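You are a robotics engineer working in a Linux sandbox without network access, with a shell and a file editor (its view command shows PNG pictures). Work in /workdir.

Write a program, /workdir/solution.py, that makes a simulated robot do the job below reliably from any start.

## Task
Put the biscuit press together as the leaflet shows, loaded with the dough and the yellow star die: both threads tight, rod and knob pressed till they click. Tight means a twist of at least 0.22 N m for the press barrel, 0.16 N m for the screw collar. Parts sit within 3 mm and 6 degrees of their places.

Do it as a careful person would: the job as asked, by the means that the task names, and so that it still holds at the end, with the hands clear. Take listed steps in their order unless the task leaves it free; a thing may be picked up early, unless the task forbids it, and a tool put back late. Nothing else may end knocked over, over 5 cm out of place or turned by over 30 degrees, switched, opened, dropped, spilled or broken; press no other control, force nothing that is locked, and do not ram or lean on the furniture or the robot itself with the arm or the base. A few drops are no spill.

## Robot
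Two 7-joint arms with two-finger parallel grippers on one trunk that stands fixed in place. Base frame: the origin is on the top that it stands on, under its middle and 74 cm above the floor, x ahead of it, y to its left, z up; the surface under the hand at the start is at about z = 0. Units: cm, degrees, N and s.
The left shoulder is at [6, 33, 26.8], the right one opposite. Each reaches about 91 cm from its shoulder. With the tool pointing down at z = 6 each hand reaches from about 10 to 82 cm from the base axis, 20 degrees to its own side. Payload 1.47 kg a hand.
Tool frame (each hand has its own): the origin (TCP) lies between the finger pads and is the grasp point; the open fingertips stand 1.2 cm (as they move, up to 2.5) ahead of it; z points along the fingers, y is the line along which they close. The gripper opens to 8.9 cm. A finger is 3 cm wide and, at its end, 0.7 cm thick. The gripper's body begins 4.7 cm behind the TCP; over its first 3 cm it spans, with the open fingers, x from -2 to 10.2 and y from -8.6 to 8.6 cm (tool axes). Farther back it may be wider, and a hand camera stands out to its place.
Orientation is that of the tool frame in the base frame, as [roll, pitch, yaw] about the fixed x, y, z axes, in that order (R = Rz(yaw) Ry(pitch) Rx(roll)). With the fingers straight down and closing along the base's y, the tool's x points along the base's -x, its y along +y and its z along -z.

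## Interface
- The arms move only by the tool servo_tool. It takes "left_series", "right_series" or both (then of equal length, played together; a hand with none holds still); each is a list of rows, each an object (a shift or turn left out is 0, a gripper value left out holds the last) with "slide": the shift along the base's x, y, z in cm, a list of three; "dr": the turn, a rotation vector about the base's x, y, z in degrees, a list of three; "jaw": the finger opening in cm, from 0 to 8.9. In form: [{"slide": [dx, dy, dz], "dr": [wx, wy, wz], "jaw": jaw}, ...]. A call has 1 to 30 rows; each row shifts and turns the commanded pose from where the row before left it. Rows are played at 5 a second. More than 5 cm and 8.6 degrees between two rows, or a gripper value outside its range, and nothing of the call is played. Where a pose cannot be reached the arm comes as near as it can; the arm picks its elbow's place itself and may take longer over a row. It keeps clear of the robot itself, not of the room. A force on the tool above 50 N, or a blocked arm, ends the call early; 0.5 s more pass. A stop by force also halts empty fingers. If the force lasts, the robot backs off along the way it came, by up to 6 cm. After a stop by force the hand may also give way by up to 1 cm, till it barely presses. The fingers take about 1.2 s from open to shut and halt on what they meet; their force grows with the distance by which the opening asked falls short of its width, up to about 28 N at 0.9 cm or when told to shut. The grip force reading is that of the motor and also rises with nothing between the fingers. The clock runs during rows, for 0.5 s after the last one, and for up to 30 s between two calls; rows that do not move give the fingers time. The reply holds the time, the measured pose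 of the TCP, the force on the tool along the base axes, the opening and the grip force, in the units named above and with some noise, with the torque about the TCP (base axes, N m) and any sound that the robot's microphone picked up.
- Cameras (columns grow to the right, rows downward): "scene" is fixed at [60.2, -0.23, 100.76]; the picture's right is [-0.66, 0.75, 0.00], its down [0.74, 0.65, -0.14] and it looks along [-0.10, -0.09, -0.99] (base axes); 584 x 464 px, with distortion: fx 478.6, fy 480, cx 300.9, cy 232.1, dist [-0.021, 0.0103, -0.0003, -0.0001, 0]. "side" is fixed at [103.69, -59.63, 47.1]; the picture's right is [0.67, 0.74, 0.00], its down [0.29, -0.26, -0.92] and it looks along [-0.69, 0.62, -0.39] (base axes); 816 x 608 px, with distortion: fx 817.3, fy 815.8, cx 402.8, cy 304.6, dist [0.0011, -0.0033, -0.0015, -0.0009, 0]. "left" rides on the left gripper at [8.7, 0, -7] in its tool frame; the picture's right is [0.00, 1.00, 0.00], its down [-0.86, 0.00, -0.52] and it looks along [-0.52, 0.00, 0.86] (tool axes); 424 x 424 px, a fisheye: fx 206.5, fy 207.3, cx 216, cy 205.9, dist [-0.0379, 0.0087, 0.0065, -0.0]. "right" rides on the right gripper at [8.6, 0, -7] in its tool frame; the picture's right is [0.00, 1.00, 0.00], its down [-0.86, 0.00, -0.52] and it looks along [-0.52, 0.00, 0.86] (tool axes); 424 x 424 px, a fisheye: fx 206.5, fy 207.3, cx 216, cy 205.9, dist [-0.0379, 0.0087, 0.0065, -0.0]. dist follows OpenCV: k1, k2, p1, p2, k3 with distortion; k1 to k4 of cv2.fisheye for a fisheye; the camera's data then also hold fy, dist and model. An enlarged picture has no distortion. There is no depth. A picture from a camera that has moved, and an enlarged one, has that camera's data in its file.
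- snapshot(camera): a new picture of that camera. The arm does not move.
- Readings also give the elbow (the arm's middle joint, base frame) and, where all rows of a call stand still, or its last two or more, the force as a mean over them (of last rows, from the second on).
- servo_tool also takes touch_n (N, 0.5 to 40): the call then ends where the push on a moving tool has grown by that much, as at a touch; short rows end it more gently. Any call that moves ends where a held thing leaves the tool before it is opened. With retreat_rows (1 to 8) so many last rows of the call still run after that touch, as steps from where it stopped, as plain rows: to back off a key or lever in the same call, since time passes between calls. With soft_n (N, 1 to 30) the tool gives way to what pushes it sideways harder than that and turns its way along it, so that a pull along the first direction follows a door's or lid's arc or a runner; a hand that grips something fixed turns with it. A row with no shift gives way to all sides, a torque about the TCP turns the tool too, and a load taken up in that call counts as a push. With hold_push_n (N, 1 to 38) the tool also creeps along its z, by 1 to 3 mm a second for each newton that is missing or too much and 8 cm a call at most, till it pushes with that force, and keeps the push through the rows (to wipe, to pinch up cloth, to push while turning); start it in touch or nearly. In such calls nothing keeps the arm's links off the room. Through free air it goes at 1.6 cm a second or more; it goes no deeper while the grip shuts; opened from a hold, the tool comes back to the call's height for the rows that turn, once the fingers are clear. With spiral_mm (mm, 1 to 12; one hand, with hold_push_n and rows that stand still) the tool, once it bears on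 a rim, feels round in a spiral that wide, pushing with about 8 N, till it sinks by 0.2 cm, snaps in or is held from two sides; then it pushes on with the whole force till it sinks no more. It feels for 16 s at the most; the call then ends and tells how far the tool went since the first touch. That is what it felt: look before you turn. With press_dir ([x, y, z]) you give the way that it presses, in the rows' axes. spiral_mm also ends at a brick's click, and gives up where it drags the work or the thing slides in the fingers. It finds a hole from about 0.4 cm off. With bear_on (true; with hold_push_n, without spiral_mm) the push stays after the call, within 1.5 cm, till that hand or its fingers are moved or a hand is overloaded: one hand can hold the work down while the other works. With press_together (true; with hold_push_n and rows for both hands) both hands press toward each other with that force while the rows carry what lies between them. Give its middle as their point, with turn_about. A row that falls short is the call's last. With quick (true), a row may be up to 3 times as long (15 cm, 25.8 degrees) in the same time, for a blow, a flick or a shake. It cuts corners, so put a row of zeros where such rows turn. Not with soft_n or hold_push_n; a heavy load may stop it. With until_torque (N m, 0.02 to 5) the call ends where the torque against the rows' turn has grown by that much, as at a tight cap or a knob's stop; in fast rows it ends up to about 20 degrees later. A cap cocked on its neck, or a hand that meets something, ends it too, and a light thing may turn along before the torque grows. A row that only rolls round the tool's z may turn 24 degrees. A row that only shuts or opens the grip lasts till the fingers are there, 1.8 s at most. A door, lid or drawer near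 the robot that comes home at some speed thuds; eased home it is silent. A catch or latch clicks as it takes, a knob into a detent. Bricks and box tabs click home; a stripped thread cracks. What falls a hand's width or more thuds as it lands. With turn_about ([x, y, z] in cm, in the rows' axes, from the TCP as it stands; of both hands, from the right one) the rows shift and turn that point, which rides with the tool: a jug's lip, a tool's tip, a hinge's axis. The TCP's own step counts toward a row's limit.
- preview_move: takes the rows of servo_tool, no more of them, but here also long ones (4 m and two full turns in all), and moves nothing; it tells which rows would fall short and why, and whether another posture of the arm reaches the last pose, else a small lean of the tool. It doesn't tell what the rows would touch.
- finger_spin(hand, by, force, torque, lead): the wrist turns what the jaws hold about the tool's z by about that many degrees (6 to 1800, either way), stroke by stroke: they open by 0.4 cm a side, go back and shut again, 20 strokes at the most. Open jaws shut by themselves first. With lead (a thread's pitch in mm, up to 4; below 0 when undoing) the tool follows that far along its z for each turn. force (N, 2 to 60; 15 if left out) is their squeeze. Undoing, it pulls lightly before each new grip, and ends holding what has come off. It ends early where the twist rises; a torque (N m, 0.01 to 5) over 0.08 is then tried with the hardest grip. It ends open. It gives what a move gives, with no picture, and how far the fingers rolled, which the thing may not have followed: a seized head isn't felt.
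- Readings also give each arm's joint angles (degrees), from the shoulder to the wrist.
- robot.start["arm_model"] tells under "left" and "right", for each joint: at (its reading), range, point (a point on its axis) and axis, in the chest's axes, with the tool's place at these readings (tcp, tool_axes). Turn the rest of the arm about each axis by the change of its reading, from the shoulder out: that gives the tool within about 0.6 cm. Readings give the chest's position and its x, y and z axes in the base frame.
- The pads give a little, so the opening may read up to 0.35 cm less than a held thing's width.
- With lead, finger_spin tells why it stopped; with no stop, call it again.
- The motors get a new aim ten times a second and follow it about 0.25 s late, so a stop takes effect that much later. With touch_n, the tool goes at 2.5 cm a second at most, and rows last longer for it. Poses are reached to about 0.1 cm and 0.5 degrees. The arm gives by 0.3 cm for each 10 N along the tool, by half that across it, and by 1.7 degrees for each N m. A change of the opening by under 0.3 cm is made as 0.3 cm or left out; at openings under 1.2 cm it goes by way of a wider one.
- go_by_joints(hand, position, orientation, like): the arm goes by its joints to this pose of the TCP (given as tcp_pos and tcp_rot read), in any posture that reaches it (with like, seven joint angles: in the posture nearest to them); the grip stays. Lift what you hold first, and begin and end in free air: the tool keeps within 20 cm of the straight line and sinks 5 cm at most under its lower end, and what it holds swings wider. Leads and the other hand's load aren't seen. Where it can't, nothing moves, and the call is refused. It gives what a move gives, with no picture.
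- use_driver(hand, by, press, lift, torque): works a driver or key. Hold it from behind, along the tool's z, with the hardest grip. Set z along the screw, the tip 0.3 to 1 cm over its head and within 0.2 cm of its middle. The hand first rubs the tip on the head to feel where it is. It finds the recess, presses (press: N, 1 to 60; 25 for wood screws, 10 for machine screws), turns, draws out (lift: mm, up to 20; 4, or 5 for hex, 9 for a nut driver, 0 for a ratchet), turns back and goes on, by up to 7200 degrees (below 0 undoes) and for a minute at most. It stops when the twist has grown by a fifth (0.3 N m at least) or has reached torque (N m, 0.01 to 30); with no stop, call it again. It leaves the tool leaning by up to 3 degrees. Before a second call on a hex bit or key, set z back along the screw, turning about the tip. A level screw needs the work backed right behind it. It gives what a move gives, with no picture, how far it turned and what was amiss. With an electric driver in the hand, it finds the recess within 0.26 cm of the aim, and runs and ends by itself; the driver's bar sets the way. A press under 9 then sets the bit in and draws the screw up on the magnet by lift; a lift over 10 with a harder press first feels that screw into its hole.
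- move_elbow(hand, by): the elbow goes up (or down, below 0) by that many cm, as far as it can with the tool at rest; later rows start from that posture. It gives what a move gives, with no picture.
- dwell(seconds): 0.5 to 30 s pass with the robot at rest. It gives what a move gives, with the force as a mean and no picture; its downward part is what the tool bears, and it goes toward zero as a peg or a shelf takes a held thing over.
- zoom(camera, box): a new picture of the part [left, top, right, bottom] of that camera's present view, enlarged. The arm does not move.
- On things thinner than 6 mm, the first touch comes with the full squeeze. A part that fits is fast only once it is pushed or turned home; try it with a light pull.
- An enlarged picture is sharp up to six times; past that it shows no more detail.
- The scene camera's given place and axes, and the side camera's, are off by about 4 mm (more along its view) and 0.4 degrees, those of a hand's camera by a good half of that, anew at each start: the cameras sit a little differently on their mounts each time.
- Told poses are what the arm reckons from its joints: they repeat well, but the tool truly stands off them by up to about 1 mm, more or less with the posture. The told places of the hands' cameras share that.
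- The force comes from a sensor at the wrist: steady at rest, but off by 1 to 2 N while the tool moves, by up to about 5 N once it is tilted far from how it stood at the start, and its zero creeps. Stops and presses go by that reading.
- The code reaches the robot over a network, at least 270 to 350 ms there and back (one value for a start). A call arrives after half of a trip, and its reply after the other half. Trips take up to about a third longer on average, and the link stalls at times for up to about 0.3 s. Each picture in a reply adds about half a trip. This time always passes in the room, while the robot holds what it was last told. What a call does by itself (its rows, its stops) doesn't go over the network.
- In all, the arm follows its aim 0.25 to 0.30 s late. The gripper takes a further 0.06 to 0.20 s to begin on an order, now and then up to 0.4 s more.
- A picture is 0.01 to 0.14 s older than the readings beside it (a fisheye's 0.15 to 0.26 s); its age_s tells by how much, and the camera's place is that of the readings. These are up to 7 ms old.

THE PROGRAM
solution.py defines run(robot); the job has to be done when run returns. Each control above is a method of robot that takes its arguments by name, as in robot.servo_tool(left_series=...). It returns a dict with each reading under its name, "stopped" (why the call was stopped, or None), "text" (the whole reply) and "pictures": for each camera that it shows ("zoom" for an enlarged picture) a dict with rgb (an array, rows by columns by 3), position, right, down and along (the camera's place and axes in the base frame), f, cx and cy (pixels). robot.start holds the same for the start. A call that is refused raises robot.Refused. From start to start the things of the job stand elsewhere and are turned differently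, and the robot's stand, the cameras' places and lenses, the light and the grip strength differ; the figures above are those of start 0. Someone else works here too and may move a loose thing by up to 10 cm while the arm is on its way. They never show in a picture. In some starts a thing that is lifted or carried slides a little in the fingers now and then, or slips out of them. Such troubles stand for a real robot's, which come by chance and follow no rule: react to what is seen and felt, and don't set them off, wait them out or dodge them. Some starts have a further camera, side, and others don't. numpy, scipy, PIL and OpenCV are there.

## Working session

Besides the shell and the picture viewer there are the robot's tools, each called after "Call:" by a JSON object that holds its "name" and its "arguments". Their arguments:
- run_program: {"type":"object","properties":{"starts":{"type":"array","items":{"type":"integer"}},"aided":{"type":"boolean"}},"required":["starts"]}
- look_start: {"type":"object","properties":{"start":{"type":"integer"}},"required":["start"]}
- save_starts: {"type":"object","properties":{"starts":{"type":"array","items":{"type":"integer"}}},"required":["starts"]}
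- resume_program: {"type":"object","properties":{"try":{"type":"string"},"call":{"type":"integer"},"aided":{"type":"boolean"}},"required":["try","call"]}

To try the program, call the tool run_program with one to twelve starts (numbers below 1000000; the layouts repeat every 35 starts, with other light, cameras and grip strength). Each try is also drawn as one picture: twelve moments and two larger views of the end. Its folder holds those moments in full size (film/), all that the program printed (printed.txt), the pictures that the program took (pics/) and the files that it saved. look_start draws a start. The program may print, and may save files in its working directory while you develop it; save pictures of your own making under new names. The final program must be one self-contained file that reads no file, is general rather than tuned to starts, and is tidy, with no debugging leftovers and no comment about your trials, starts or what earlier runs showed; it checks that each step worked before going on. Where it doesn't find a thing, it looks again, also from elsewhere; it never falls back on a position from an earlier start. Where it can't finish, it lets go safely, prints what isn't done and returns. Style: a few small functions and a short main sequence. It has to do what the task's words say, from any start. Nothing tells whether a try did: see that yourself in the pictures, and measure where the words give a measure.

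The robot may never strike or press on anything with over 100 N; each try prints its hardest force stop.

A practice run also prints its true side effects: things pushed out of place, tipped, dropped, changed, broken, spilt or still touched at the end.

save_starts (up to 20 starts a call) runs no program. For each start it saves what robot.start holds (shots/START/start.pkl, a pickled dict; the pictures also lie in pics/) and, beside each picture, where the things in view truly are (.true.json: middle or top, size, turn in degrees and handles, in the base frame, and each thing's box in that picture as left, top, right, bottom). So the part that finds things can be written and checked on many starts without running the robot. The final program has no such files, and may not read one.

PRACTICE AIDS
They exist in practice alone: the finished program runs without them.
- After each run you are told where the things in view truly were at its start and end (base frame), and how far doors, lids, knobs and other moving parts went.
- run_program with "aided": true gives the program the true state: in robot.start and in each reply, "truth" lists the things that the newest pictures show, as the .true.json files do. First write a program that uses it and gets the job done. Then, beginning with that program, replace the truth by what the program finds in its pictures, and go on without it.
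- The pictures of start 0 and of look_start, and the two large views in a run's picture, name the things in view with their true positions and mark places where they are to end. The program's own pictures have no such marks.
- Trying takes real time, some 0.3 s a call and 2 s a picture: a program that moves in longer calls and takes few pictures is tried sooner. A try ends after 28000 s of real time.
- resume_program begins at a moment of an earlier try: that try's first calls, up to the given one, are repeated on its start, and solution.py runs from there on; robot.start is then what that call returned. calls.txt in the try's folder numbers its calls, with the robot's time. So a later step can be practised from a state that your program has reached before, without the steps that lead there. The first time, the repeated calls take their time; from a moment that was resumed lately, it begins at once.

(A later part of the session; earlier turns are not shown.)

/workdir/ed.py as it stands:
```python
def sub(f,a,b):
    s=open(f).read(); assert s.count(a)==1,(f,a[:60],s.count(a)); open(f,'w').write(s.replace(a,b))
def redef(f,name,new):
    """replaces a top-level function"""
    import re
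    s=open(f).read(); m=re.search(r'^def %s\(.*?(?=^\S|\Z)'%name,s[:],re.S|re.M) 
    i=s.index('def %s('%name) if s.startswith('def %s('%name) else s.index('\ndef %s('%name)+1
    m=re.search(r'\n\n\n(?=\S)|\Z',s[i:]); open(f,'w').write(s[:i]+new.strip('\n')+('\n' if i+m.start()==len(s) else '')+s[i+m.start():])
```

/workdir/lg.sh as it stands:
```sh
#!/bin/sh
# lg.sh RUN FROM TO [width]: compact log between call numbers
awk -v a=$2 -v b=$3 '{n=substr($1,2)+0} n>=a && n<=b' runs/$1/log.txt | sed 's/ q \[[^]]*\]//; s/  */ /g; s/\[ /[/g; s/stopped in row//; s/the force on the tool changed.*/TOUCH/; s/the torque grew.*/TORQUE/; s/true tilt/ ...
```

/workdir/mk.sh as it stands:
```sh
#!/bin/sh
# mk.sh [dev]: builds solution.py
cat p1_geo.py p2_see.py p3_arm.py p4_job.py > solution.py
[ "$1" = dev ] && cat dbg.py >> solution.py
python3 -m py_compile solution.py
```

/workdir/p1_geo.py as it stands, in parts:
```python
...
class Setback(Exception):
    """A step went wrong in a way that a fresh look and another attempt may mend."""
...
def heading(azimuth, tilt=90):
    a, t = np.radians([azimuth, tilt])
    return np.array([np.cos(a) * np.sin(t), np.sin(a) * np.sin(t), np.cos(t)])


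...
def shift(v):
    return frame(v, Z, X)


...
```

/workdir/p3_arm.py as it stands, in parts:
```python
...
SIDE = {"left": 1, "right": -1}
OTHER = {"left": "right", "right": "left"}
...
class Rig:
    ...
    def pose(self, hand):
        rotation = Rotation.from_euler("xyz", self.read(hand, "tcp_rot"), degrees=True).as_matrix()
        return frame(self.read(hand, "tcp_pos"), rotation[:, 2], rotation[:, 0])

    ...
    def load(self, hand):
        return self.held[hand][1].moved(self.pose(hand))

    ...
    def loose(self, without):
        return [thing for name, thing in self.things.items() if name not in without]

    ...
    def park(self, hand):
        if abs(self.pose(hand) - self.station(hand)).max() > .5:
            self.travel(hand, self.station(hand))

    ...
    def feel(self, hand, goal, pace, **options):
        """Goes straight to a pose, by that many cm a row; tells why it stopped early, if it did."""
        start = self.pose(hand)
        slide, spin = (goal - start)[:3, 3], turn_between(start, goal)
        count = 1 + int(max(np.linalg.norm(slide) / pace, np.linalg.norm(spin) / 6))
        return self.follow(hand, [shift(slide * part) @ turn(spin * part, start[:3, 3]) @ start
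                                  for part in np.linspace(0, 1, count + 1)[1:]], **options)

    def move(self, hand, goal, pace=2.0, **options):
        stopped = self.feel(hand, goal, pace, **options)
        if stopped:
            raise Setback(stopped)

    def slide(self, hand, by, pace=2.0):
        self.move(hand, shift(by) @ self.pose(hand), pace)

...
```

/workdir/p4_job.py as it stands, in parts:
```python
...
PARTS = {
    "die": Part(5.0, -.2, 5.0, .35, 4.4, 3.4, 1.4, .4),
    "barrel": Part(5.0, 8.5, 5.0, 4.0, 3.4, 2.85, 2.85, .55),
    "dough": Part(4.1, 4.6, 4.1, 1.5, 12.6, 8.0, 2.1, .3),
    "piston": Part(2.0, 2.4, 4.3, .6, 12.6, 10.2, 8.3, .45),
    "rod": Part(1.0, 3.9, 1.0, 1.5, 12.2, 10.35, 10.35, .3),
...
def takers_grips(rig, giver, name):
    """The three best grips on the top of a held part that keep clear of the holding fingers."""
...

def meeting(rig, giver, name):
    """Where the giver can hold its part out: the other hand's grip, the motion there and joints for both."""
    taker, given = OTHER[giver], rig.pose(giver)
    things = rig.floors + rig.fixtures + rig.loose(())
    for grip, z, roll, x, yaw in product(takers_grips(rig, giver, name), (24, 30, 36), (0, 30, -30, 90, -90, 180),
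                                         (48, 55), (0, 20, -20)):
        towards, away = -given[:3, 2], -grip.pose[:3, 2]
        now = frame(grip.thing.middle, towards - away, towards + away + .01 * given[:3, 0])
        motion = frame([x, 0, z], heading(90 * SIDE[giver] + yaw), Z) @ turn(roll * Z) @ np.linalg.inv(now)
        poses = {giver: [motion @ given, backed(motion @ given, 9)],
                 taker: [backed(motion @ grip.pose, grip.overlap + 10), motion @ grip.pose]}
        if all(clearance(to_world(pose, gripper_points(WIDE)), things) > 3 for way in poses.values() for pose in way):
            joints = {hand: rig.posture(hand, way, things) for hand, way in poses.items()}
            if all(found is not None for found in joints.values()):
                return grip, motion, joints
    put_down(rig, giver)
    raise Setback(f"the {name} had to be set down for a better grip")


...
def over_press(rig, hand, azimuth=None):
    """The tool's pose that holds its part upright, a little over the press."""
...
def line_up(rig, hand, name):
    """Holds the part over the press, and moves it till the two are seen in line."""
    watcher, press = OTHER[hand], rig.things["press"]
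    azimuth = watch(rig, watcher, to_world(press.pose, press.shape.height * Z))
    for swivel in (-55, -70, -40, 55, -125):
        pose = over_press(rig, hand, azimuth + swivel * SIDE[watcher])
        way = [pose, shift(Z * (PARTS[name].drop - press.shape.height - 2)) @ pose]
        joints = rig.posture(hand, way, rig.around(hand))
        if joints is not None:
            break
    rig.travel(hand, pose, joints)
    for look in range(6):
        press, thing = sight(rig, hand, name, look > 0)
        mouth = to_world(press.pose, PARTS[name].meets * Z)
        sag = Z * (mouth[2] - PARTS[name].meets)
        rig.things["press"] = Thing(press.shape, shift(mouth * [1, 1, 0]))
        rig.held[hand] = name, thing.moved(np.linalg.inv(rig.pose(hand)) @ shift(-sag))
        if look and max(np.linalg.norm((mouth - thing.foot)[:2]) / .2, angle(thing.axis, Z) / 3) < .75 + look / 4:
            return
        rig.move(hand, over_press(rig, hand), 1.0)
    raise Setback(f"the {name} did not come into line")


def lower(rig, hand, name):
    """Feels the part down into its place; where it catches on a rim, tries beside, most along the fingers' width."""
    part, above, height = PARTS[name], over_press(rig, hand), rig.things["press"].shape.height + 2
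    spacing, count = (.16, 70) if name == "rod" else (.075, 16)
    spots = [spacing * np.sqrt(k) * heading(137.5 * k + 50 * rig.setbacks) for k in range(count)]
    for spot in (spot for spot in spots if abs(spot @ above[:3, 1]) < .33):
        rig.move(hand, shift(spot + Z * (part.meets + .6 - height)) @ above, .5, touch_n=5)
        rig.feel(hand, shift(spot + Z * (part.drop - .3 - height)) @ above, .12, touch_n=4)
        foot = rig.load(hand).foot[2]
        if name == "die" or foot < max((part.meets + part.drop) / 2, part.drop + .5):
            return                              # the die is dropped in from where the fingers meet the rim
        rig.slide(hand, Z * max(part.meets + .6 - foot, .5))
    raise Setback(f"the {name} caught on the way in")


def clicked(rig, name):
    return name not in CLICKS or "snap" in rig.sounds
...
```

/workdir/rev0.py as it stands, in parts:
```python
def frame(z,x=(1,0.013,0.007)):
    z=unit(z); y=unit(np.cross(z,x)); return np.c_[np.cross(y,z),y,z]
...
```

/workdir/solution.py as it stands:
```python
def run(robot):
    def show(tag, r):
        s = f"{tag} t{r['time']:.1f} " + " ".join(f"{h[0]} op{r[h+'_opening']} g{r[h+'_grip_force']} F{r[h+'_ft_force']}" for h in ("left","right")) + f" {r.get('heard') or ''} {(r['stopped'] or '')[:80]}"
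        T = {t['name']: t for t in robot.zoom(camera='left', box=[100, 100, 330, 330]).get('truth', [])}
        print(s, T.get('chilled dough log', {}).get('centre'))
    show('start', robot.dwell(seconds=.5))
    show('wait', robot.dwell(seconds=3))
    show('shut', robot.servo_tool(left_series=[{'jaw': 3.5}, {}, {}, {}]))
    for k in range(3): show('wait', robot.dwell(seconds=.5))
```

```bash
cd /workdir; for d in runs/051_* runs/049_* runs/033_* runs/030_* runs/039_*; do n=$(grep "> lower \['[a-z]*', 'rod" $d/log.txt | head -1 | tr -d '[]' | cut -d' ' -f1); m=$(grep "> press_down \['[a-z]*', 'rod" $d/log.txt | head -1 | tr -d '[]' | cut -d' ' -f1); [ -n "$m" ] && { echo "$d calls $((m-n))"; sh lg.sh ${d#runs/} $((m-2)) $((m+2)) 140 | grep rows | sed 's/Mz.*op//; s/^\[[0-9]*\] t[0-9]* //' | head -3 | tr '\n' ';' ; echo; }; done
```

```text
runs/051_start22 calls 3
L 4 rows [48.58 2.28 19.12] F [-0.2 0. 0.1]  0.99 28.1 ;L 24 rows [48.65 2.27 16.7 ] F [-0.5 0.1 3.8]  0.99 28.4 ;L 5 rows [48.68 2.25 16.11] F [1. -0.7 2.7]  0.99 27.8 HEARD snap ;
runs/051_start55 calls 3
L 4 rows [45.63 -2.56 19.13] F [0. 0.1 0.4]  1.0 27.7 ;L 23 rows [45.68 -2.61 16.69] F [-0.2 0.2 2.3]  1.0 28.6 STOP  23  TOUCH;L 5 rows [45.72 -2.69 16.2 ] F [0.9 0. 3.2]  1.0 27.9 HEARD snap ;
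runs/051_start58 calls 3
L 4 rows [43.96 -0.13 19.02] F [0. -0.2 -0.5]  1.01 27.7 ;L 23 rows [44.04 -0.2 16.67] F [-0.1 -0.3 0.2]  1.01 27.6 STOP  23  TOUCH;L 5 rows [44.13 -0.27 16.4 ] F [0.4 -0.6 4.1]  1.01 27.7 HEARD snap ;
runs/051_start59 calls 3
L 4 rows [44.62 -7. 19.02] F [-0.6 0.6 -0.2]  0.99 28.4 ;L 24 rows [44.65 -7.06 16.56] F [-0.7 0.7 1.3]  0.99 27.9 STOP  24  TOUCH;L 5 rows [44.77 -7.13 16.22] F [0.2 -0.1 4.8]  0.99 28.4 HEARD snap ;
runs/049_start20 calls 3
L 4 rows [45.79 -2.44 18.96] F [-0.5 -0.2 0.5]  1.0 27.9 ;L 23 rows [45.8 -2.4 16.49] F [-0.7 0. 1.6]  1.0 27.8 STOP  23  TOUCH;L 5 rows [45.85 -2.5 16.04] F [0.2 -0.8 3.4]  1.0 27.9 HEARD snap ;
runs/049_start21 calls 3
L 4 rows [41.83 -7.86 19.16] F [0. 0.2 0.5]  0.99 28.1 ;L 23 rows [41.86 -7.9 16.77] F [0. 0. 1.8]  0.99 28.6 STOP  23  TOUCH;L 5 rows [41.94 -8.03 16.67] F [1.2 -1.4 7.3]  0.99 28.3 HEARD snap ;
runs/049_start22 calls 12
L 1 rows [50.64 2.72 19.07] F [-0.2 -0.2 0.2]  0.99 27.7 ;L 23 rows [50.57 2.8 16.32] F [-0.3 -0.4 0.5]  0.99 28.3 ;L 5 rows [50.58 2.72 15.76] F [-0.2 0.1 0.2]  0.99 28.2 ;
runs/049_start23 calls 3
L 4 rows [42.87 -0.08 19.01] F [-0.4 0.3 -0.1]  0.99 27.7 ;L 24 rows [42.98 -0.1 16.57] F [-0.3 0.3 1.1]  0.99 27.5 STOP  24  TOUCH;L 5 rows [43.01 -0.15 16.15] F [0.4 -0.4 3.7]  0.99 28.0 HEARD snap ;
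runs/049_start24 calls 3
L 4 rows [44.57 -6.96 19.26] F [-0.9 0. -0.4]  0.99 28.1 ;L 24 rows [44.55 -6.96 16.73] F [-0.8 0.2 1.2]  0.99 27.9 STOP  24  TOUCH;L 5 rows [44.62 -7.04 16.22] F [0.7 -0.9 2.4]  0.99 28.1 HEARD snap ;
runs/033_start106 calls 3
L 4 rows [47.71 -0.18 19.18] F [0.1 -0.2 -0.5]  0.99 27.9 ;L 23 rows [47.69 -0.26 16.79] F [0. -0.4 0.5]  0.99 27.6 STOP  23  TOUCH;L 5 rows [47.78 -0.33 16.45] F [0.9 -1.2 2.3]  0.99 28.0 HEARD snap ;
runs/033_start71 calls 3
L 4 rows [47.52 0.28 19.1 ] F [0.2 0.5 0.3]  1.01 28.0 ;L 23 rows [47.53 0.29 16.73] F [0.2 0.2 0.6]  1.01 28.0 STOP  23  TOUCH;L 5 rows [47.58 0.26 16.26] F [1.1 -0.4 2.7]  1.01 28.4 HEARD snap ;
runs/033_start74 calls 3
L 4 rows [45.02 -1.3 19.2 ] F [-1.3 0.8 -0.5]  1.0 28.2 ;L 23 rows [45.06 -1.36 16.81] F [-1.4 0.7 1.4]  1.0 27.8 STOP  23  TOUCH;L 5 rows [45.06 -1.34 16.28] F [0. -0.3 2.3]  1.0 27.7 HEARD snap ;
runs/033_start83 calls 3
L 4 rows [48.93 1.69 19.14] F [-0.1 0.2 0.1]  1.01 28.1 ;L 23 rows [48.95 1.77 16.74] F [-0.4 0.3 1. ]  1.01 27.7 STOP  23  TOUCH;L 5 rows [49.06 1.68 16.47] F [1. -0.3 3.9]  1.01 27.8 HEARD snap ;
runs/033_start84 calls 3
L 4 rows [43.69 -0.7 19.13] F [0.2 0. -0.5]  1.01 27.5 ;L 23 rows [43.75 -0.71 16.66] F [-0.1 0.2 1. ]  1.01 27.9 STOP  23  TOUCH;L 5 rows [43.75 -0.72 16.11] F [0.7 -0.4 1. ]  1.01 27.8 HEARD snap ;
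runs/030_start11 calls 3
L 4 rows [44.53 -8.2 19.09] F [0.5 -0.4 -0.1]  1.01 28.3 ;L 23 rows [44.57 -8.19 16.75] F [0.5 -0.3 1.5]  1.01 28.0 STOP  23  TOUCH;L 5 rows [44.63 -8.23 16.51] F [1.2 -1. 5.3]  1.01 27.5 HEARD snap ;
runs/030_start14 calls 3
L 4 rows [43.2 -0.29 19.13] F [0.6 -0.4 -1.2]  0.97 27.7 ;L 23 rows [43.18 -0.27 16.72] F [0.6 -0.1 0.3]  0.97 27.6 STOP  23  TOUCH;L 5 rows [43.33 -0.42 16.54] F [2.6 -0.5 4.3]  0.97 27.9 HEARD snap ;
runs/030_start15 calls 3
L 4 rows [42.33 -0.91 19.2 ] F [0.2 0.3 0.1]  1.0 28.1 ;L 24 rows [42.37 -0.91 16.72] F [0.3 0.4 1.6]  1.0 27.5 STOP  24  TOUCH;L 5 rows [42.38 -0.93 16.2 ] F [1.1 -0.2 1.8]  1.0 27.6 HEARD snap ;
runs/030_start16 calls 3
L 4 rows [43.05 -1.37 19.13] F [-0.4 -0.8 -0.2]  1.0 27.7 ;L 23 rows [43.1 -1.39 16.75] F [-0.4 -0.5 1.2]  1.0 28.0 STOP  23  TOUCH;L 5 rows [43.19 -1.41 16.2 ] F [0.3 -1.5 1. ]  1.0 28.6 HEARD snap ;
```

```bash
cd /workdir && cat ed.py && cat plan.py && cat > /tmp/c.py <<'E'
from ed import *
f='p4_job.py'
redef(f,'lower','''def lower(rig, hand, name):
    """Feels the part down into its place; where it catches on a rim, tries beside, most along the fingers' width."""
    part, above, height = PARTS[name], over_press(rig, hand), rig.things["press"].shape.height + 2
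    spacing, count, beyond = (.16, 45, .9) if name == "rod" else (.075, 16, .3)
    spots = [spacing * np.sqrt(k) * heading(137.5 * k + 50 * rig.setbacks) for k in range(count)]
    for spot in (spot for spot in spots if abs(spot @ above[:3, 1]) < .33):
        rig.move(hand, shift(spot + Z * (part.meets + .6 - height)) @ above, .5, touch_n=5)
        met = rig.feel(hand, shift(spot + Z * (part.drop - beyond - height)) @ above, .12, touch_n=4)
        foot, beside = rig.load(hand).foot[2], name == "rod" and not met
        if name == "die" or foot < max((part.meets + part.drop) / 2, part.drop + .5) and not beside:
            return                              # the die is dropped in from where the fingers meet the rim
        rig.slide(hand, Z * max(part.meets + .6 - foot, .5))
        if beside:
            raise Setback("the rod went past the piston's socket")
    raise Setback(f"the {name} caught on the way in")
''')
sub(f,'''    watcher, press = OTHER[hand], rig.things["press"]
''','''    watcher, press = OTHER[hand], rig.things["press"]
    if (rig.pose(hand)[1, 3] - press.foot[1]) * SIDE[watcher] > 8:
        rig.park(hand)                          # else the watcher would bar its way
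''')
sub(f,'''def meeting(rig, giver, name):''','''def meeting_spots(rig):
    """Where over the table two hands can meet, first where a part that slips would fall on nothing."""
    others = [thing.middle[:2] for thing in rig.loose(())]
    spots = sorted(product((48, 54, 42), range(-18, 19, 6)),
                   key=lambda spot: np.hypot(spot[0] - 48, spot[1]) / 8 - min(cdist([spot], others).min(), 13))
    return [*spots[:2], (48, 0), (55, 0)]


def meeting(rig, giver, name):''')
sub(f,'''    for grip, z, roll, x, yaw in product(takers_grips(rig, giver, name), (24, 30, 36), (0, 30, -30, 90, -90, 180),
                                         (48, 55), (0, 20, -20)):''','''    for grip, z, roll, spot, yaw in product(takers_grips(rig, giver, name), (24, 30, 36), (0, 30, -30, 90, -90, 180),
                                            meeting_spots(rig), (0, 20, -20)):''')
sub(f,'frame([x, 0, z], heading(90','frame([*spot, z], heading(90')
E
python3 - < /tmp/c.py; awk 'length>120' p4_job.py; sh mk.sh dev
```

```text
def sub(f,a,b):
    s=open(f).read(); assert s.count(a)==1,(f,a[:60],s.count(a)); open(f,'w').write(s.replace(a,b))
def redef(f,name,new):
    """replaces a top-level function"""
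    import re
    s=open(f).read(); m=re.search(r'^def %s\(.*?(?=^\S|\Z)'%name,s[:],re.S|re.M) 
    i=s.index('def %s('%name) if s.startswith('def %s('%name) else s.index('\ndef %s('%name)+1
    m=re.search(r'\n\n\n(?=\S)|\Z',s[i:]); open(f,'w').write(s[:i]+new.strip('\n')+('\n' if i+m.start()==len(s) else '')+s[i+m.start():])
# planning test without vision: python3 plan.py FIRST LAST SEED [tumble]
import sys, traceback
exec(open('sim.py').read())
class V: eye=np.array([0,0,99.]); screens=[]
def fit(t,*a,**k): return Thing(t.shape,t.pose,1.0)
def recognise(name,shape,views,point): return Thing(shape,CUR[0].things[name].pose,1.0)
def settle(rig,name,t,eye): return t
def lower(rig,hand,name): rig.move(hand,shift(Z*(PARTS[name].drop-rig.load(hand).foot[2]))@rig.pose(hand))
def press_down(rig,hand): rig.sounds+='snap'
def stroke(rig,hand,name,last,g): swing_round(rig,hand,name,last,6); return True
def survey(rig,*a):
    for h in SIDE: rig.park(h)
_close=close_on
def close_on(rig,hand,name,grip): rig.shut=grip.width; _close(rig,hand,name,grip)
_steady=steady
def steady(rig,name): rig.shut=THREADS[name].held[-1]; return _steady(rig,name)
CUR=[None]
def displace(rig,name,rng,tumble):
    t0=rig.things[name]
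    for _ in range(200):
        t=t0
        if tumble and name!='press':
            poses=rest_poses(name,SHAPES[name],rng.choice([x for x in RESTS[name] if name!='rod' or x])); t=poses[rng.integers(len(poses))]
            t=t.moved(shift(np.array([rng.uniform(27,68),rng.uniform(-35,35),0])-t.middle*[1,1,0]))
        else: t=t.moved(shift(heading(rng.uniform(0,360))*rng.uniform(4,10)))
        p=outline(t); lv=set(floor_under(rig,p))
        if len(lv)>1 or p[:,0].max()>70: continue
        t=t.moved(shift(Z*(lv.pop()-p[:,2].min())))
        if clearance(outline(t),rig.fixtures+rig.loose([name]))>(1 if tumble else 2.5): rig.things[name]=t; return
def plot(rig,name,tag):
    im=np.full((300,480,3),255,np.uint8); P=lambda p:np.int32(np.c_[(p[:,1]+58)*4,p[:,0]*4])
    def dots(p,c):
        for u in P(p): cv2.circle(im,tuple(map(int,u)),1,c,-1)
    for t in rig.floors[1:]+rig.fixtures[:1]+rig.fixtures[3:]: dots(outline(t),(150,150,150))
    for k,t in rig.things.items(): dots(outline(t),(0,0,255) if k==name else (255,0,0) if k=='press' else (0,120,0))
    for h in SIDE: dots(to_world(rig.pose(h),rig.tool_points(h))[::6],(0,0,0))
    cv2.line(im,(int((rig.wall+58)*4),0),(int((rig.wall+58)*4),300),(0,0,0)); cv2.putText(im,tag,(5,290),0,.6,(0,0,0)); cv2.imwrite(f'v/f_{tag}.png',im)
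    import pickle; pickle.dump((rig.things,rig.built,rig.held,rig.wall,{k:v for k,v in rig.reading.items() if k!='pictures'}),open(f'v/f_{tag}.pkl','wb'))
a,b,seed=map(int,sys.argv[1:4]); tumble=len(sys.argv)>4
for n in (range(a,b) if b else [a]):
    rng=np.random.default_rng([n,seed]); rig=CUR[0]=world(n,[54,58,58,57,59,53,58,59,63,46,47.7,48,58,59,51,58,58,49,59,58][n]); rig.look=lambda *a,**k: V()
    rig.set_jaw=lambda h,j: rig.__setattr__('reading',{**rig.reading,h+'_opening':min(j,WIDE) if j else rig.shut})
    out=[]
    for name in PARTS:
        for k in ('press',name):
            if seed and (rng.random()<.12 if k=='press' else tumble or (name!='rod' and rng.random()<.7)):
                keep=rig.things[k]; displace(rig,k,rng,tumble)
                if k=='press' and np.linalg.norm(rig.things[k].foot[:2]-truth_of(n)['press foot ring']['centre'][:2])>12 or k=='press' and rig.things[k].foot[2]>.5: rig.things[k]=keep
        t=rig.things[name]; t0=time.time()
        for rig.setbacks in range(3):
            try:
                survey(rig)
                if name not in rig.built: put_in(rig,fetch(rig,name),name)
                survey(rig); seen_in_place(rig,'left',name); survey(rig); seen_in_place(rig,'right',name)
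                if name in THREADS: survey(rig); tighten(rig,name)
                break
            except (Setback,AssertionError) as e:
                fn=[f.name for f in traceback.extract_tb(e.__traceback__)]
                out.append(f"{name}@{np.round(t.middle[:2])}/{angle(t.axis,Z):.0f} P{np.round(rig.things['press'].foot[:2])} {'>'.join(fn[1:4])}: {str(e)[:25]}")
                if not rig.setbacks: plot(rig,name,f'{n}_{name}')
                try: recover(rig,True)
                except (Setback,AssertionError): pass
        else:
            out=out[:-3]+['FAIL '+out[-1]]; rig.held={}; rig.things.pop(name,None); build(rig,name,PARTS[name].seat)
            for h in SIDE: set_joints(rig,h,next(rig.arms[h].postures(rig.station(h))))
    print(n,*out,sep='\n   ' if len(out)>1 else ' ',flush=True)
```

```bash
cd /workdir && sed -i 's/def press_down(rig,hand):/def press_down(rig,hand,name):/' plan.py && (timeout 560 python3 plan.py 0 20 1 > /tmp/p1.txt 2>&1 & timeout 560 python3 plan.py 0 20 2 t > /tmp/p2.txt 2>&1; wait); cat /tmp/p1.txt | tr '\n' ';'; echo; cat /tmp/p2.txt
```

```text
0;1;2;3;4;5;6;7;8;9;10;11;12;13;14;15;16;17;<string>:362: UserWarning: Gimbal lock detected. Setting third angle to zero since it is not possible to uniquely determine all angles.;18;19;
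0
1
2
3 rod@[33. 32.]/90 P[49. -2.] fetch>pick_up>easiest: there is no room for a gr
4 rod@[ 41. -13.]/90 P[37. -7.] fetch>pick_up>easiest: there is no room for a gr
5
6
7
8
9
10
11
```

```bash
cd /workdir && sh mk.sh dev
```

```text
(no output)
```

Call:
{"name": "run_program", "arguments": {"starts": [176,179,188,189,196,198,197,182,185,192,193,194], "aided": true}}

```text
start 176: the program ran to its end; ended at 1327 s after 599 calls; force stops 0; side effects: none; picture: runs/053_start176/film.png
truly, at the start (base frame, cm): press foot ring middle [47.7, -0.2, 1.7], turned 116.0 degrees; star die middle [53.5, -21.6, 2.4], turned 97.0 degrees; chilled dough log middle [43.3, -15.7, 4.1], turned 35.0 degrees; piston middle [34.7, 10.4, 2.4], turned 125.0 degrees; long spring middle [34.5, 33.7, 1.0], turned -173.0 degrees; press barrel middle [48.5, -30.4, 3.5], turned 175.0 degrees; plunger rod middle [36.1, 26.4, 6.3], turned 94.0 degrees; screw collar middle [52.4, 15.4, 2.3], turned -100.0 degrees; palm knob middle [52.7, 33.3, 1.6], turned 96.0 degrees; flower die middle [56.7, -15.2, 2.4], turned 97.0 degrees; plunger board middle [44.4, 22.0, 1.7], turned 94.0 degrees; die board middle [49.0, -22.2, 1.0], turned 97.0 degrees; biscuit press leaflet middle [18.7, 5.4, 13.3], turned 89.0 degrees; heart die middle [58.2, -27.1, 2.4], turned 97.0 degrees
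truly, at the end (base frame, cm): press foot ring middle [47.5, -0.1, 1.7], turned 111.0 degrees; star die middle [47.6, -0.2, 1.8], turned -139.0 degrees; chilled dough log middle [47.4, 0.0, 5.2], turned 65.0 degrees; piston middle [47.5, -0.1, 10.1], turned 151.0 degrees; long spring middle [47.6, -0.1, 16.5], turned 18.0 degrees; press barrel middle [47.5, -0.1, 7.4], turned -28.0 degrees; plunger rod middle [47.5, -0.1, 15.6], turned 25.0 degrees; screw collar middle [47.5, -0.1, 12.5], turned 42.0 degrees; palm knob middle [47.5, -0.1, 21.2], turned 63.0 degrees; plunger board middle [44.4, 22.0, 1.7], turned 94.0 degrees; die board middle [49.0, -22.2, 1.0], turned 97.0 degrees; heart die middle [58.2, -27.1, 2.4], turned 97.0 degrees; flower die middle [56.7, -15.2, 2.4], turned 97.0 degrees; biscuit press leaflet middle [17.9, 5.4, 13.3], turned 90.0 degrees
Setback: there is no room for a grip.
Setback: the rod is no longer where it was.
The press is together.

start 179: the program ran to its end; ended at 1303 s after 618 calls; force stops 0; side effects: none; picture: runs/053_start179/film.png
truly, at the start (base frame, cm): press foot ring middle [45.1, -1.7, 1.7], turned 108.0 degrees; star die middle [49.7, -25.7, 2.4], turned 81.0 degrees; chilled dough log middle [38.3, -9.3, 2.0], turned 169.0 degrees; piston middle [58.7, 18.4, 2.8], turned -4.0 degrees; long spring middle [58.3, 9.8, 1.0], turned 3.0 degrees; press barrel middle [47.5, -18.1, 3.5], turned 159.0 degrees; plunger rod middle [38.6, 27.9, 6.3], turned 90.0 degrees; screw collar middle [47.2, 15.3, 2.3], turned -93.0 degrees; palm knob middle [46.7, 30.2, 2.6], turned 136.0 degrees; flower die middle [54.6, -20.5, 2.4], turned 81.0 degrees; plunger board middle [46.6, 22.9, 1.7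], turned 90.0 degrees; die board middle [45.2, -25.0, 1.0], turned 81.0 degrees; heart die middle [52.7, -32.3, 2.4], turned 81.0 degrees; biscuit press leaflet middle [18.8, -4.4, 13.3], turned 94.0 degrees
truly, at the end (base frame, cm): press foot ring middle [45.4, -1.9, 1.7], turned 101.0 degrees; star die middle [45.4, -1.8, 1.8], turned -158.0 degrees; chilled dough log middle [45.4, -2.0, 5.2], turned 64.0 degrees; piston middle [45.4, -1.9, 10.1], turned -37.0 degrees; long spring middle [45.5, -1.8, 16.5], turned -57.0 degrees; press barrel middle [45.4, -1.9, 7.4], turned -54.0 degrees; plunger rod middle [45.4, -1.9, 15.6], turned 52.0 degrees; screw collar middle [45.4, -1.9, 12.5], turned 51.0 degrees; palm knob middle [45.4, -1.9, 21.2], turned 101.0 degrees; heart die middle [52.7, -32.3, 2.4], turned 81.0 degrees; die board middle [45.2, -25.0, 1.0], turned 81.0 degrees; plunger board middle [46.5, 22.9, 1.7], turned 89.0 degrees; flower die middle [54.6, -20.5, 2.4], turned 81.0 degrees; biscuit press leaflet middle [18.8, -4.4, 13.3], turned 94.0 degrees
The press is together.

start 188: the program ran to its end; ended at 1268 s after 580 calls; force stops 0; side effects: none; picture: runs/053_start188/film.png
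truly, at the start (base frame, cm): press foot ring middle [48.1, 1.1, 1.7], turned 76.0 degrees; star die middle [49.4, -21.6, 2.4], turned 96.0 degrees; chilled dough log middle [39.2, -21.9, 4.1], turned 146.0 degrees; piston middle [56.6, 17.6, 2.8], turned 36.0 degrees; long spring middle [32.8, 28.8, 2.8], turned 128.0 degrees; press barrel middle [41.7, -31.5, 3.5], turned 62.0 degrees; plunger rod middle [38.5, 25.8, 6.3], turned 93.0 degrees; screw collar middle [47.1, 14.5, 2.3], turned -132.0 degrees; palm knob middle [60.0, 27.0, 1.6], turned 51.0 degrees; biscuit press leaflet middle [20.1, -1.0, 13.3], turned 89.0 degrees; plunger board middle [46.7, 21.2, 1.7], turned 93.0 degrees; flower die middle [52.8, -15.2, 2.4], turned 96.0 degrees; die board middle [45.0, -22.0, 1.0], turned 96.0 degrees; heart die middle [54.0, -27.1, 2.4], turned 96.0 degrees
truly, at the end (base frame, cm): press foot ring middle [48.1, 1.4, 1.7], turned 76.0 degrees; star die middle [48.1, 1.3, 1.8], turned -135.0 degrees; chilled dough log middle [48.0, 1.5, 5.2], turned 179.0 degrees; piston middle [48.1, 1.3, 10.1], turned 2.0 degrees; long spring middle [48.1, 1.3, 16.5], turned 139.0 degrees; press barrel middle [48.1, 1.4, 7.4], turned -24.0 degrees; plunger rod middle [48.1, 1.3, 15.6], turned 60.0 degrees; screw collar middle [48.1, 1.4, 12.5], turned -1.0 degrees; palm knob middle [48.1, 1.3, 21.2], turned 19.0 degrees; die board middle [45.0, -22.0, 1.0], turned 96.0 degrees; heart die middle [54.0, -27.1, 2.4], turned 96.0 degrees; plunger board middle [46.7, 21.2, 1.7], turned 93.0 degrees; flower die middle [52.9, -15.2, 2.4], turned 96.0 degrees
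Setback: the collar is no longer where it was.
Setback: the collar is no longer where it was.
The press is together.

start 189: the program ran to its end; ended at 1273 s after 606 calls; force stops 0; side effects: none; picture: runs/053_start189/film.png
truly, at the start (base frame, cm): press foot ring middle [43.2, -1.1, 1.7], turned 68.0 degrees; star die middle [53.6, -22.9, 2.4], turned 94.0 degrees; chilled dough log middle [49.6, -14.2, 4.1], turned -79.0 degrees; piston middle [51.9, 16.3, 2.8], turned 69.0 degrees; long spring middle [37.2, 33.1, 1.0], turned 0.0 degrees; press barrel middle [38.0, -19.4, 3.5], turned -11.0 degrees; plunger rod middle [37.5, 24.8, 6.3], turned 87.0 degrees; screw collar middle [42.7, 16.4, 2.3], turned 97.0 degrees; palm knob middle [48.6, 27.4, 2.6], turned 149.0 degrees; biscuit press leaflet middle [19.6, -1.4, 13.3], turned 89.0 degrees; plunger board middle [45.2, 19.4, 1.7], turned 87.0 degrees; flower die middle [57.2, -16.7, 2.4], turned 94.0 degrees; die board middle [49.1, -23.2, 1.0], turned 94.0 degrees; heart die middle [58.0, -28.6, 2.4], turned 94.0 degrees
truly, at the end (base frame, cm): press foot ring middle [43.0, -1.2, 1.7], turned 63.0 degrees; star die middle [43.0, -1.2, 1.8], turned -144.0 degrees; chilled dough log middle [43.0, -1.1, 5.2], turned -48.0 degrees; piston middle [43.0, -1.2, 10.1], turned 33.0 degrees; long spring middle [43.2, -1.2, 16.5], turned 169.0 degrees; press barrel middle [43.0, -1.2, 7.4], turned -32.0 degrees; plunger rod middle [43.0, -1.2, 15.6], turned 48.0 degrees; screw collar middle [43.0, -1.2, 12.5], turned -119.0 degrees; palm knob middle [43.0, -1.2, 21.2], turned 114.0 degrees; die board middle [49.1, -23.2, 1.0], turned 94.0 degrees; plunger board middle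 [45.2, 19.4, 1.7], turned 87.0 degrees; heart die middle [58.0, -28.6, 2.4], turned 94.0 degrees; flower die middle [57.2, -16.7, 2.4], turned 94.0 degrees
truly, parts that move: bakery box left front ear turns from 90 (shut) to 0 (open) degrees: -0 at the start, -0 to -0 on the way, -0 at the end; bakery box front wall turns from 90 (shut) to 0 (open) degrees: 0 at the start, 0 to 0 on the way, 0 at the end; bakery box right front ear turns from 90 (shut) to 0 (open) degrees: -0 at the start, -0 to -0 on the way, -0 at the end
Setback: the spring is no longer where it was.
The press is together.

start 196: the program ran to its end; ended at 1228 s after 557 calls; force stops 0; side effects: none; picture: runs/053_start196/film.png
truly, at the start (base frame, cm): press foot ring middle [42.2, -8.7, 1.7], turned 75.0 degrees; star die middle [50.5, -28.0, 2.4], turned 90.0 degrees; chilled dough log middle [33.8, -21.5, 4.1], turned 16.0 degrees; piston middle [53.1, 16.0, 2.8], turned 2.0 degrees; long spring middle [36.2, 8.8, 3.8], turned -37.0 degrees; press barrel middle [46.1, -19.1, 3.5], turned 125.0 degrees; plunger rod middle [37.8, 20.2, 6.3], turned 84.0 degrees; screw collar middle [44.9, 11.3, 2.3], turned -56.0 degrees; palm knob middle [46.2, 22.7, 2.6], turned -59.0 degrees; plunger board middle [45.2, 14.4, 1.7], turned 84.0 degrees; biscuit press leaflet middle [18.7, -5.0, 13.3], turned 90.0 degrees; flower die middle [54.5, -22.0, 2.4], turned 90.0 degrees; die board middle [46.0, -28.0, 1.0], turned 90.0 degrees; heart die middle [54.5, -34.0, 2.4], turned 90.0 degrees
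truly, at the end (base frame, cm): press foot ring middle [41.9, -8.2, 1.7], turned 72.0 degrees; star die middle [42.0, -8.3, 1.8], turned -168.0 degrees; chilled dough log middle [41.9, -8.1, 5.2], turned 45.0 degrees; piston middle [41.9, -8.2, 10.1], turned -37.0 degrees; long spring middle [42.0, -8.3, 16.5], turned -71.0 degrees; press barrel middle [41.9, -8.2, 7.4], turned 78.0 degrees; plunger rod middle [41.9, -8.2, 15.6], turned 48.0 degrees; screw collar middle [41.9, -8.2, 12.5], turned 91.0 degrees; palm knob middle [41.9, -8.2, 21.2], turned -93.0 degrees; die board middle [46.0, -28.0, 1.0], turned 90.0 degrees; heart die middle [54.5, -34.0, 2.4], turned 90.0 degrees; plunger board middle [45.2, 14.3, 1.7], turned 84.0 degrees; flower die middle [54.5, -22.0, 2.4], turned 90.0 degrees; biscuit press leaflet middle [18.7, -5.0, 13.3], turned 90.0 degrees
The press is together.

start 198: the program ran to its end; ended at 1406 s after 660 calls; force stops 0; side effects: none; picture: runs/053_start198/film.png
truly, at the start (base frame, cm): press foot ring middle [43.9, -0.3, 1.7], turned 116.0 degrees; star die middle [50.8, -24.5, 2.4], turned 87.0 degrees; chilled dough log middle [27.6, -26.5, 2.0], turned -98.0 degrees; piston middle [59.8, 20.1, 2.4], turned 61.0 degrees; long spring middle [42.8, 11.8, 3.8], turned 19.0 degrees; press barrel middle [41.6, -22.4, 3.5], turned -112.0 degrees; plunger rod middle [38.0, 26.0, 6.3], turned 90.0 degrees; screw collar middle [45.4, 21.8, 2.3], turned 150.0 degrees; palm knob middle [55.7, 34.6, 1.6], turned 122.0 degrees; flower die middle [55.1, -18.8, 2.4], turned 87.0 degrees; die board middle [46.3, -24.3, 1.0], turned 87.0 degrees; heart die middle [54.4, -30.8, 2.4], turned 87.0 degrees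; plunger board middle [46.0, 21.0, 1.7], turned 90.0 degrees; biscuit press leaflet middle [18.7, 0.6, 13.3], turned 88.0 degrees
truly, at the end (base frame, cm): press foot ring middle [43.4, -0.9, 1.7], turned 115.0 degrees; star die middle [43.5, -0.9, 1.8], turned 121.0 degrees; chilled dough log middle [43.5, -1.0, 5.2], turned -21.0 degrees; piston middle [43.5, -0.9, 10.1], turned 3.0 degrees; long spring middle [43.4, -0.9, 16.5], turned -15.0 degrees; press barrel middle [43.4, -0.9, 7.4], turned 130.0 degrees; plunger rod middle [43.5, -0.9, 15.6], turned 71.0 degrees; screw collar middle [43.4, -0.9, 12.5], turned -61.0 degrees; palm knob middle [43.5, -0.9, 21.2], turned 64.0 degrees; heart die middle [54.4, -30.8, 2.4], turned 87.0 degrees; die board middle [46.3, -24.3, 1.0], turned 87.0 degrees; plunger board middle [46.0, 21.0, 1.7], turned 90.0 degrees; flower die middle [55.1, -18.8, 2.4], turned 87.0 degrees
Setback: the barrel slipped from the fingers.
Setback: the piston is no longer where it was.
Setback: the knob slipped from the fingers.
The press is together.

start 197: the program ran to its end; ended at 1257 s after 589 calls; force stops 0; side effects: none; picture: runs/053_start197/film.png
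truly, at the start (base frame, cm): press foot ring middle [48.7, 2.5, 1.7], turned 89.0 degrees; star die middle [52.9, -16.1, 2.4], turned 101.0 degrees; chilled dough log middle [41.4, -21.6, 4.1], turned -145.0 degrees; piston middle [32.3, 29.0, 2.4], turned -97.0 degrees; long spring middle [38.6, 18.9, 3.8], turned 104.0 degrees; press barrel middle [50.2, -25.1, 3.5], turned -158.0 degrees; plunger rod middle [38.0, 31.0, 6.3], turned 90.0 degrees; screw collar middle [45.9, 28.3, 2.3], turned -80.0 degrees; palm knob middle [58.6, 37.7, 1.6], turned -179.0 degrees; plunger board middle [46.0, 26.0, 1.7], turned 90.0 degrees; flower die middle [55.7, -9.5, 2.4], turned 101.0 degrees; biscuit press leaflet middle [21.4, 2.4, 13.3], turned 92.0 degrees; die board middle [48.4, -16.9, 1.0], turned 101.0 degrees; heart die middle [57.9, -21.3, 2.4], turned 101.0 degrees
truly, at the end (base frame, cm): press foot ring middle [48.5, 2.7, 1.7], turned 85.0 degrees; star die middle [48.5, 2.7, 1.8], turned -141.0 degrees; chilled dough log middle [48.4, 2.9, 5.2], turned -115.0 degrees; piston middle [48.5, 2.6, 10.1], turned -73.0 degrees; long spring middle [48.5, 2.6, 16.5], turned 72.0 degrees; press barrel middle [48.5, 2.7, 7.3], turned -32.0 degrees; plunger rod middle [48.5, 2.6, 15.6], turned 53.0 degrees; screw collar middle [48.5, 2.7, 12.5], turned 63.0 degrees; palm knob middle [48.5, 2.6, 21.2], turned 146.0 degrees; plunger board middle [46.0, 26.0, 1.7], turned 90.0 degrees; die board middle [48.4, -16.9, 1.0], turned 101.0 degrees; heart die middle [57.9, -21.3, 2.4], turned 101.0 degrees; biscuit press leaflet middle [21.4, 2.4, 13.3], turned 92.0 degrees
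The press is together.

start 182: the program ran to its end; ended at 1159 s after 556 calls; force stops 0; side effects: none; picture: runs/053_start182/film.png
truly, at the start (base frame, cm): press foot ring middle [43.9, 2.0, 1.7], turned 77.0 degrees; star die middle [53.8, -21.1, 2.4], turned 79.0 degrees; chilled dough log middle [46.1, -28.8, 4.1], turned 92.0 degrees; piston middle [59.7, 12.9, 2.5], turned -120.0 degrees; long spring middle [39.7, 12.8, 3.8], turned -2.0 degrees; press barrel middle [39.5, -22.1, 3.5], turned -58.0 degrees; plunger rod middle [38.0, 26.0, 6.3], turned 90.0 degrees; screw collar middle [46.0, 20.8, 2.3], turned 110.0 degrees; palm knob middle [42.3, 32.3, 1.6], turned -22.0 degrees; plunger board middle [46.0, 21.0, 1.7], turned 90.0 degrees; biscuit press leaflet middle [18.4, -4.9, 13.3], turned 92.0 degrees; die board middle [49.3, -20.2, 1.0], turned 79.0 degrees; flower die middle [58.8, -15.9, 2.4], turned 79.0 degrees; heart die middle [56.6, -27.7, 2.4], turned 79.0 degrees
truly, at the end (base frame, cm): press foot ring middle [44.1, 2.3, 1.7], turned 76.0 degrees; star die middle [44.1, 2.3, 1.8], turned 41.0 degrees; chilled dough log middle [44.2, 2.3, 5.2], turned 119.0 degrees; piston middle [44.2, 2.3, 10.1], turned -153.0 degrees; long spring middle [44.2, 2.3, 16.5], turned -23.0 degrees; press barrel middle [44.1, 2.3, 7.4], turned -64.0 degrees; plunger rod middle [44.2, 2.3, 15.6], turned 56.0 degrees; screw collar middle [44.1, 2.3, 12.5], turned -107.0 degrees; palm knob middle [44.2, 2.3, 21.2], turned -58.0 degrees; plunger board middle [46.0, 21.0, 1.7], turned 90.0 degrees; heart die middle [56.5, -27.7, 2.4], turned 79.0 degrees; die board middle [49.3, -20.2, 1.0], turned 79.0 degrees; biscuit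 press leaflet middle [18.4, -4.9, 13.3], turned 92.0 degrees; flower die middle [58.8, -15.9, 2.4], turned 79.0 degrees
The press is together.

start 185: the program ran to its end; ended at 1273 s after 587 calls; force stops 0; side effects: none; picture: runs/053_start185/film.png
truly, at the start (base frame, cm): press foot ring middle [42.3, -11.0, 1.7], turned 86.0 degrees; star die middle [53.3, -36.3, 2.4], turned 81.0 degrees; chilled dough log middle [38.4, -30.3, 4.1], turned -31.0 degrees; piston middle [51.5, 10.4, 2.8], turned -125.0 degrees; long spring middle [36.6, 8.6, 3.8], turned 37.0 degrees; press barrel middle [40.9, -41.9, 3.5], turned 161.0 degrees; plunger rod middle [38.0, 16.0, 6.3], turned 90.0 degrees; screw collar middle [43.8, 11.4, 2.3], turned -80.0 degrees; palm knob middle [48.4, 23.7, 1.6], turned -14.0 degrees; biscuit press leaflet middle [21.1, -6.7, 13.3], turned 89.0 degrees; flower die middle [58.2, -31.0, 2.4], turned 81.0 degrees; plunger board middle [46.0, 11.0, 1.7], turned 90.0 degrees; die board middle [48.8, -35.6, 1.0], turned 81.0 degrees; heart die middle [56.3, -42.9, 2.4], turned 81.0 degrees
truly, at the end (base frame, cm): press foot ring middle [41.9, -10.8, 1.7], turned 87.0 degrees; star die middle [41.9, -10.7, 1.8], turned 42.0 degrees; chilled dough log middle [42.0, -10.8, 5.2], turned -96.0 degrees; piston middle [41.9, -10.8, 10.1], turned -140.0 degrees; long spring middle [41.9, -10.9, 16.5], turned 21.0 degrees; press barrel middle [41.9, -10.8, 7.4], turned 42.0 degrees; plunger rod middle [41.9, -10.8, 15.6], turned 74.0 degrees; screw collar middle [41.9, -10.8, 12.5], turned 84.0 degrees; palm knob middle [41.9, -10.8, 21.2], turned -26.0 degrees; die board middle [48.8, -35.6, 1.0], turned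 81.0 degrees; heart die middle [56.3, -42.9, 2.4], turned 81.0 degrees; flower die middle [58.2, -31.0, 2.4], turned 81.0 degrees; plunger board middle [46.0, 11.0, 1.7], turned 90.0 degrees; biscuit press leaflet middle [21.1, -6.7, 13.3], turned 89.0 degrees
Setback: the dough slipped from the fingers.
The press is together.

start 192: the program ran to its end; ended at 1503 s after 701 calls; force stops 0; side effects: none; picture: runs/053_start192/film.png
truly, at the start (base frame, cm): press foot ring middle [41.9, -11.6, 1.7], turned 84.0 degrees; star die middle [50.5, -35.5, 2.4], turned 89.0 degrees; chilled dough log middle [36.1, -34.6, 4.1], turned 1.0 degrees; piston middle [59.9, 4.3, 2.4], turned -93.0 degrees; long spring middle [41.5, 4.0, 3.8], turned -142.0 degrees; press barrel middle [35.2, -40.8, 3.5], turned 37.0 degrees; plunger rod middle [38.0, 16.0, 6.3], turned 90.0 degrees; screw collar middle [45.2, 10.2, 2.3], turned -103.0 degrees; palm knob middle [48.0, 25.0, 1.6], turned -56.0 degrees; plunger board middle [46.0, 11.0, 1.7], turned 90.0 degrees; biscuit press leaflet middle [19.9, -2.3, 13.3], turned 92.0 degrees; flower die middle [54.6, -29.6, 2.4], turned 89.0 degrees; die board middle [46.0, -35.4, 1.0], turned 89.0 degrees; heart die middle [54.4, -41.6, 2.4], turned 89.0 degrees
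truly, at the end (base frame, cm): press foot ring middle [42.0, -11.0, 1.7], turned 85.0 degrees; star die middle [42.0, -11.0, 1.8], turned -165.0 degrees; chilled dough log middle [41.9, -10.9, 5.2], turned 38.0 degrees; piston middle [41.9, -11.0, 10.1], turned -112.0 degrees; long spring middle [42.0, -11.0, 16.5], turned -159.0 degrees; press barrel middle [42.0, -11.0, 7.4], turned -24.0 degrees; plunger rod middle [41.9, -11.0, 15.6], turned 73.0 degrees; screw collar middle [42.0, -11.0, 12.5], turned 45.0 degrees; palm knob middle [41.9, -11.0, 21.2], turned -71.0 degrees; die board middle [46.0, -35.4, 1.0], turned 89.0 degrees; heart die middle [54.4, -41.6, 2.4], turned 89.0 degrees; flower die middle [54.6, -29.6, 2.4], turned 89.0 degrees; plunger board middle [46.0, 11.0, 1.7], turned 90.0 degrees; biscuit press leaflet middle [19.9, -2.3, 13.3], turned 92.0 degrees
Setback: the dough is no longer where it was.
The press is together.

start 193: the program ran to its end; ended at 1321 s after 622 calls; force stops 0; side effects: none; picture: runs/053_start193/film.png
truly, at the start (base frame, cm): press foot ring middle [47.5, -5.2, 1.7], turned 81.0 degrees; star die middle [49.9, -22.7, 2.4], turned 93.0 degrees; chilled dough log middle [43.9, -15.5, 4.1], turned -84.0 degrees; piston middle [37.7, 10.2, 2.4], turned 51.0 degrees; long spring middle [56.0, 11.9, 3.8], turned 156.0 degrees; press barrel middle [36.3, -29.3, 3.5], turned 37.0 degrees; plunger rod middle [38.0, 26.0, 6.3], turned 90.0 degrees; screw collar middle [54.3, 23.2, 2.3], turned -143.0 degrees; palm knob middle [57.3, 38.0, 1.6], turned -83.0 degrees; biscuit press leaflet middle [19.7, 3.8, 13.3], turned 90.0 degrees; flower die middle [53.6, -16.6, 2.4], turned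 93.0 degrees; die board middle [45.4, -23.0, 1.0], turned 93.0 degrees; plunger board middle [46.0, 21.0, 1.7], turned 90.0 degrees; heart die middle [54.2, -28.5, 2.4], turned 93.0 degrees
truly, at the end (base frame, cm): press foot ring middle [47.6, -5.3, 1.7], turned 78.0 degrees; star die middle [47.7, -5.3, 1.8], turned 94.0 degrees; chilled dough log middle [47.5, -5.1, 5.2], turned -76.0 degrees; piston middle [47.6, -5.2, 10.1], turned 89.0 degrees; long spring middle [47.5, -5.3, 16.5], turned 119.0 degrees; press barrel middle [47.6, -5.3, 7.4], turned -49.0 degrees; plunger rod middle [47.6, -5.3, 15.6], turned 54.0 degrees; screw collar middle [47.6, -5.3, 12.5], turned 3.0 degrees; palm knob middle [47.6, -5.3, 21.2], turned -157.0 degrees; die board middle [45.4, -23.0, 1.0], turned 93.0 degrees; heart die middle [54.2, -28.5, 2.4], turned 93.0 degrees; plunger board middle [46.0, 21.0, 1.7], turned 90.0 degrees; flower die middle [53.6, -16.6, 2.4], turned 93.0 degrees; biscuit press leaflet middle [19.7, 3.8, 13.3], turned 90.0 degrees
The press is together.

start 194: the program ran to its end; ended at 1285 s after 607 calls; force stops 0; side effects: none; picture: runs/053_start194/film.png
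truly, at the start (base frame, cm): press foot ring middle [44.3, -0.5, 1.7], turned 81.0 degrees; star die middle [48.9, -23.1, 2.4], turned 94.0 degrees; chilled dough log middle [36.6, -15.6, 4.1], turned 166.0 degrees; piston middle [59.8, 20.9, 2.4], turned 163.0 degrees; long spring middle [37.1, 34.0, 1.0], turned 2.0 degrees; press barrel middle [34.9, -31.5, 3.5], turned 57.0 degrees; plunger rod middle [38.0, 26.0, 6.3], turned 90.0 degrees; screw collar middle [36.8, 10.8, 2.1], turned 77.0 degrees; palm knob middle [48.9, 32.2, 1.6], turned 171.0 degrees; biscuit press leaflet middle [18.8, -1.8, 13.3], turned 92.0 degrees; flower die middle [52.5, -16.8, 2.4], turned 94.0 degrees; plunger board middle [46.0, 21.0, 1.7], turned 90.0 degrees; die board middle [44.4, -23.4, 1.0], turned 94.0 degrees; heart die middle [53.3, -28.8, 2.4], turned 94.0 degrees
truly, at the end (base frame, cm): press foot ring middle [43.9, -0.4, 1.7], turned 77.0 degrees; star die middle [43.9, -0.4, 1.8], turned -141.0 degrees; chilled dough log middle [43.9, -0.2, 5.2], turned -156.0 degrees; piston middle [43.8, -0.4, 10.1], turned 129.0 degrees; long spring middle [43.9, -0.4, 16.5], turned -63.0 degrees; press barrel middle [43.9, -0.4, 7.4], turned -51.0 degrees; plunger rod middle [43.8, -0.4, 15.6], turned 55.0 degrees; screw collar middle [43.9, -0.4, 12.5], turned -134.0 degrees; palm knob middle [43.8, -0.4, 21.2], turned 134.0 degrees; die board middle [44.4, -23.4, 1.0], turned 94.0 degrees; heart die middle [53.3, -28.8, 2.4], turned 94.0 degrees; plunger board middle [46.0, 20.9, 1.7], turned 90.0 degrees; flower die middle [52.5, -16.8, 2.4], turned 94.0 degrees
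The press is together.
```

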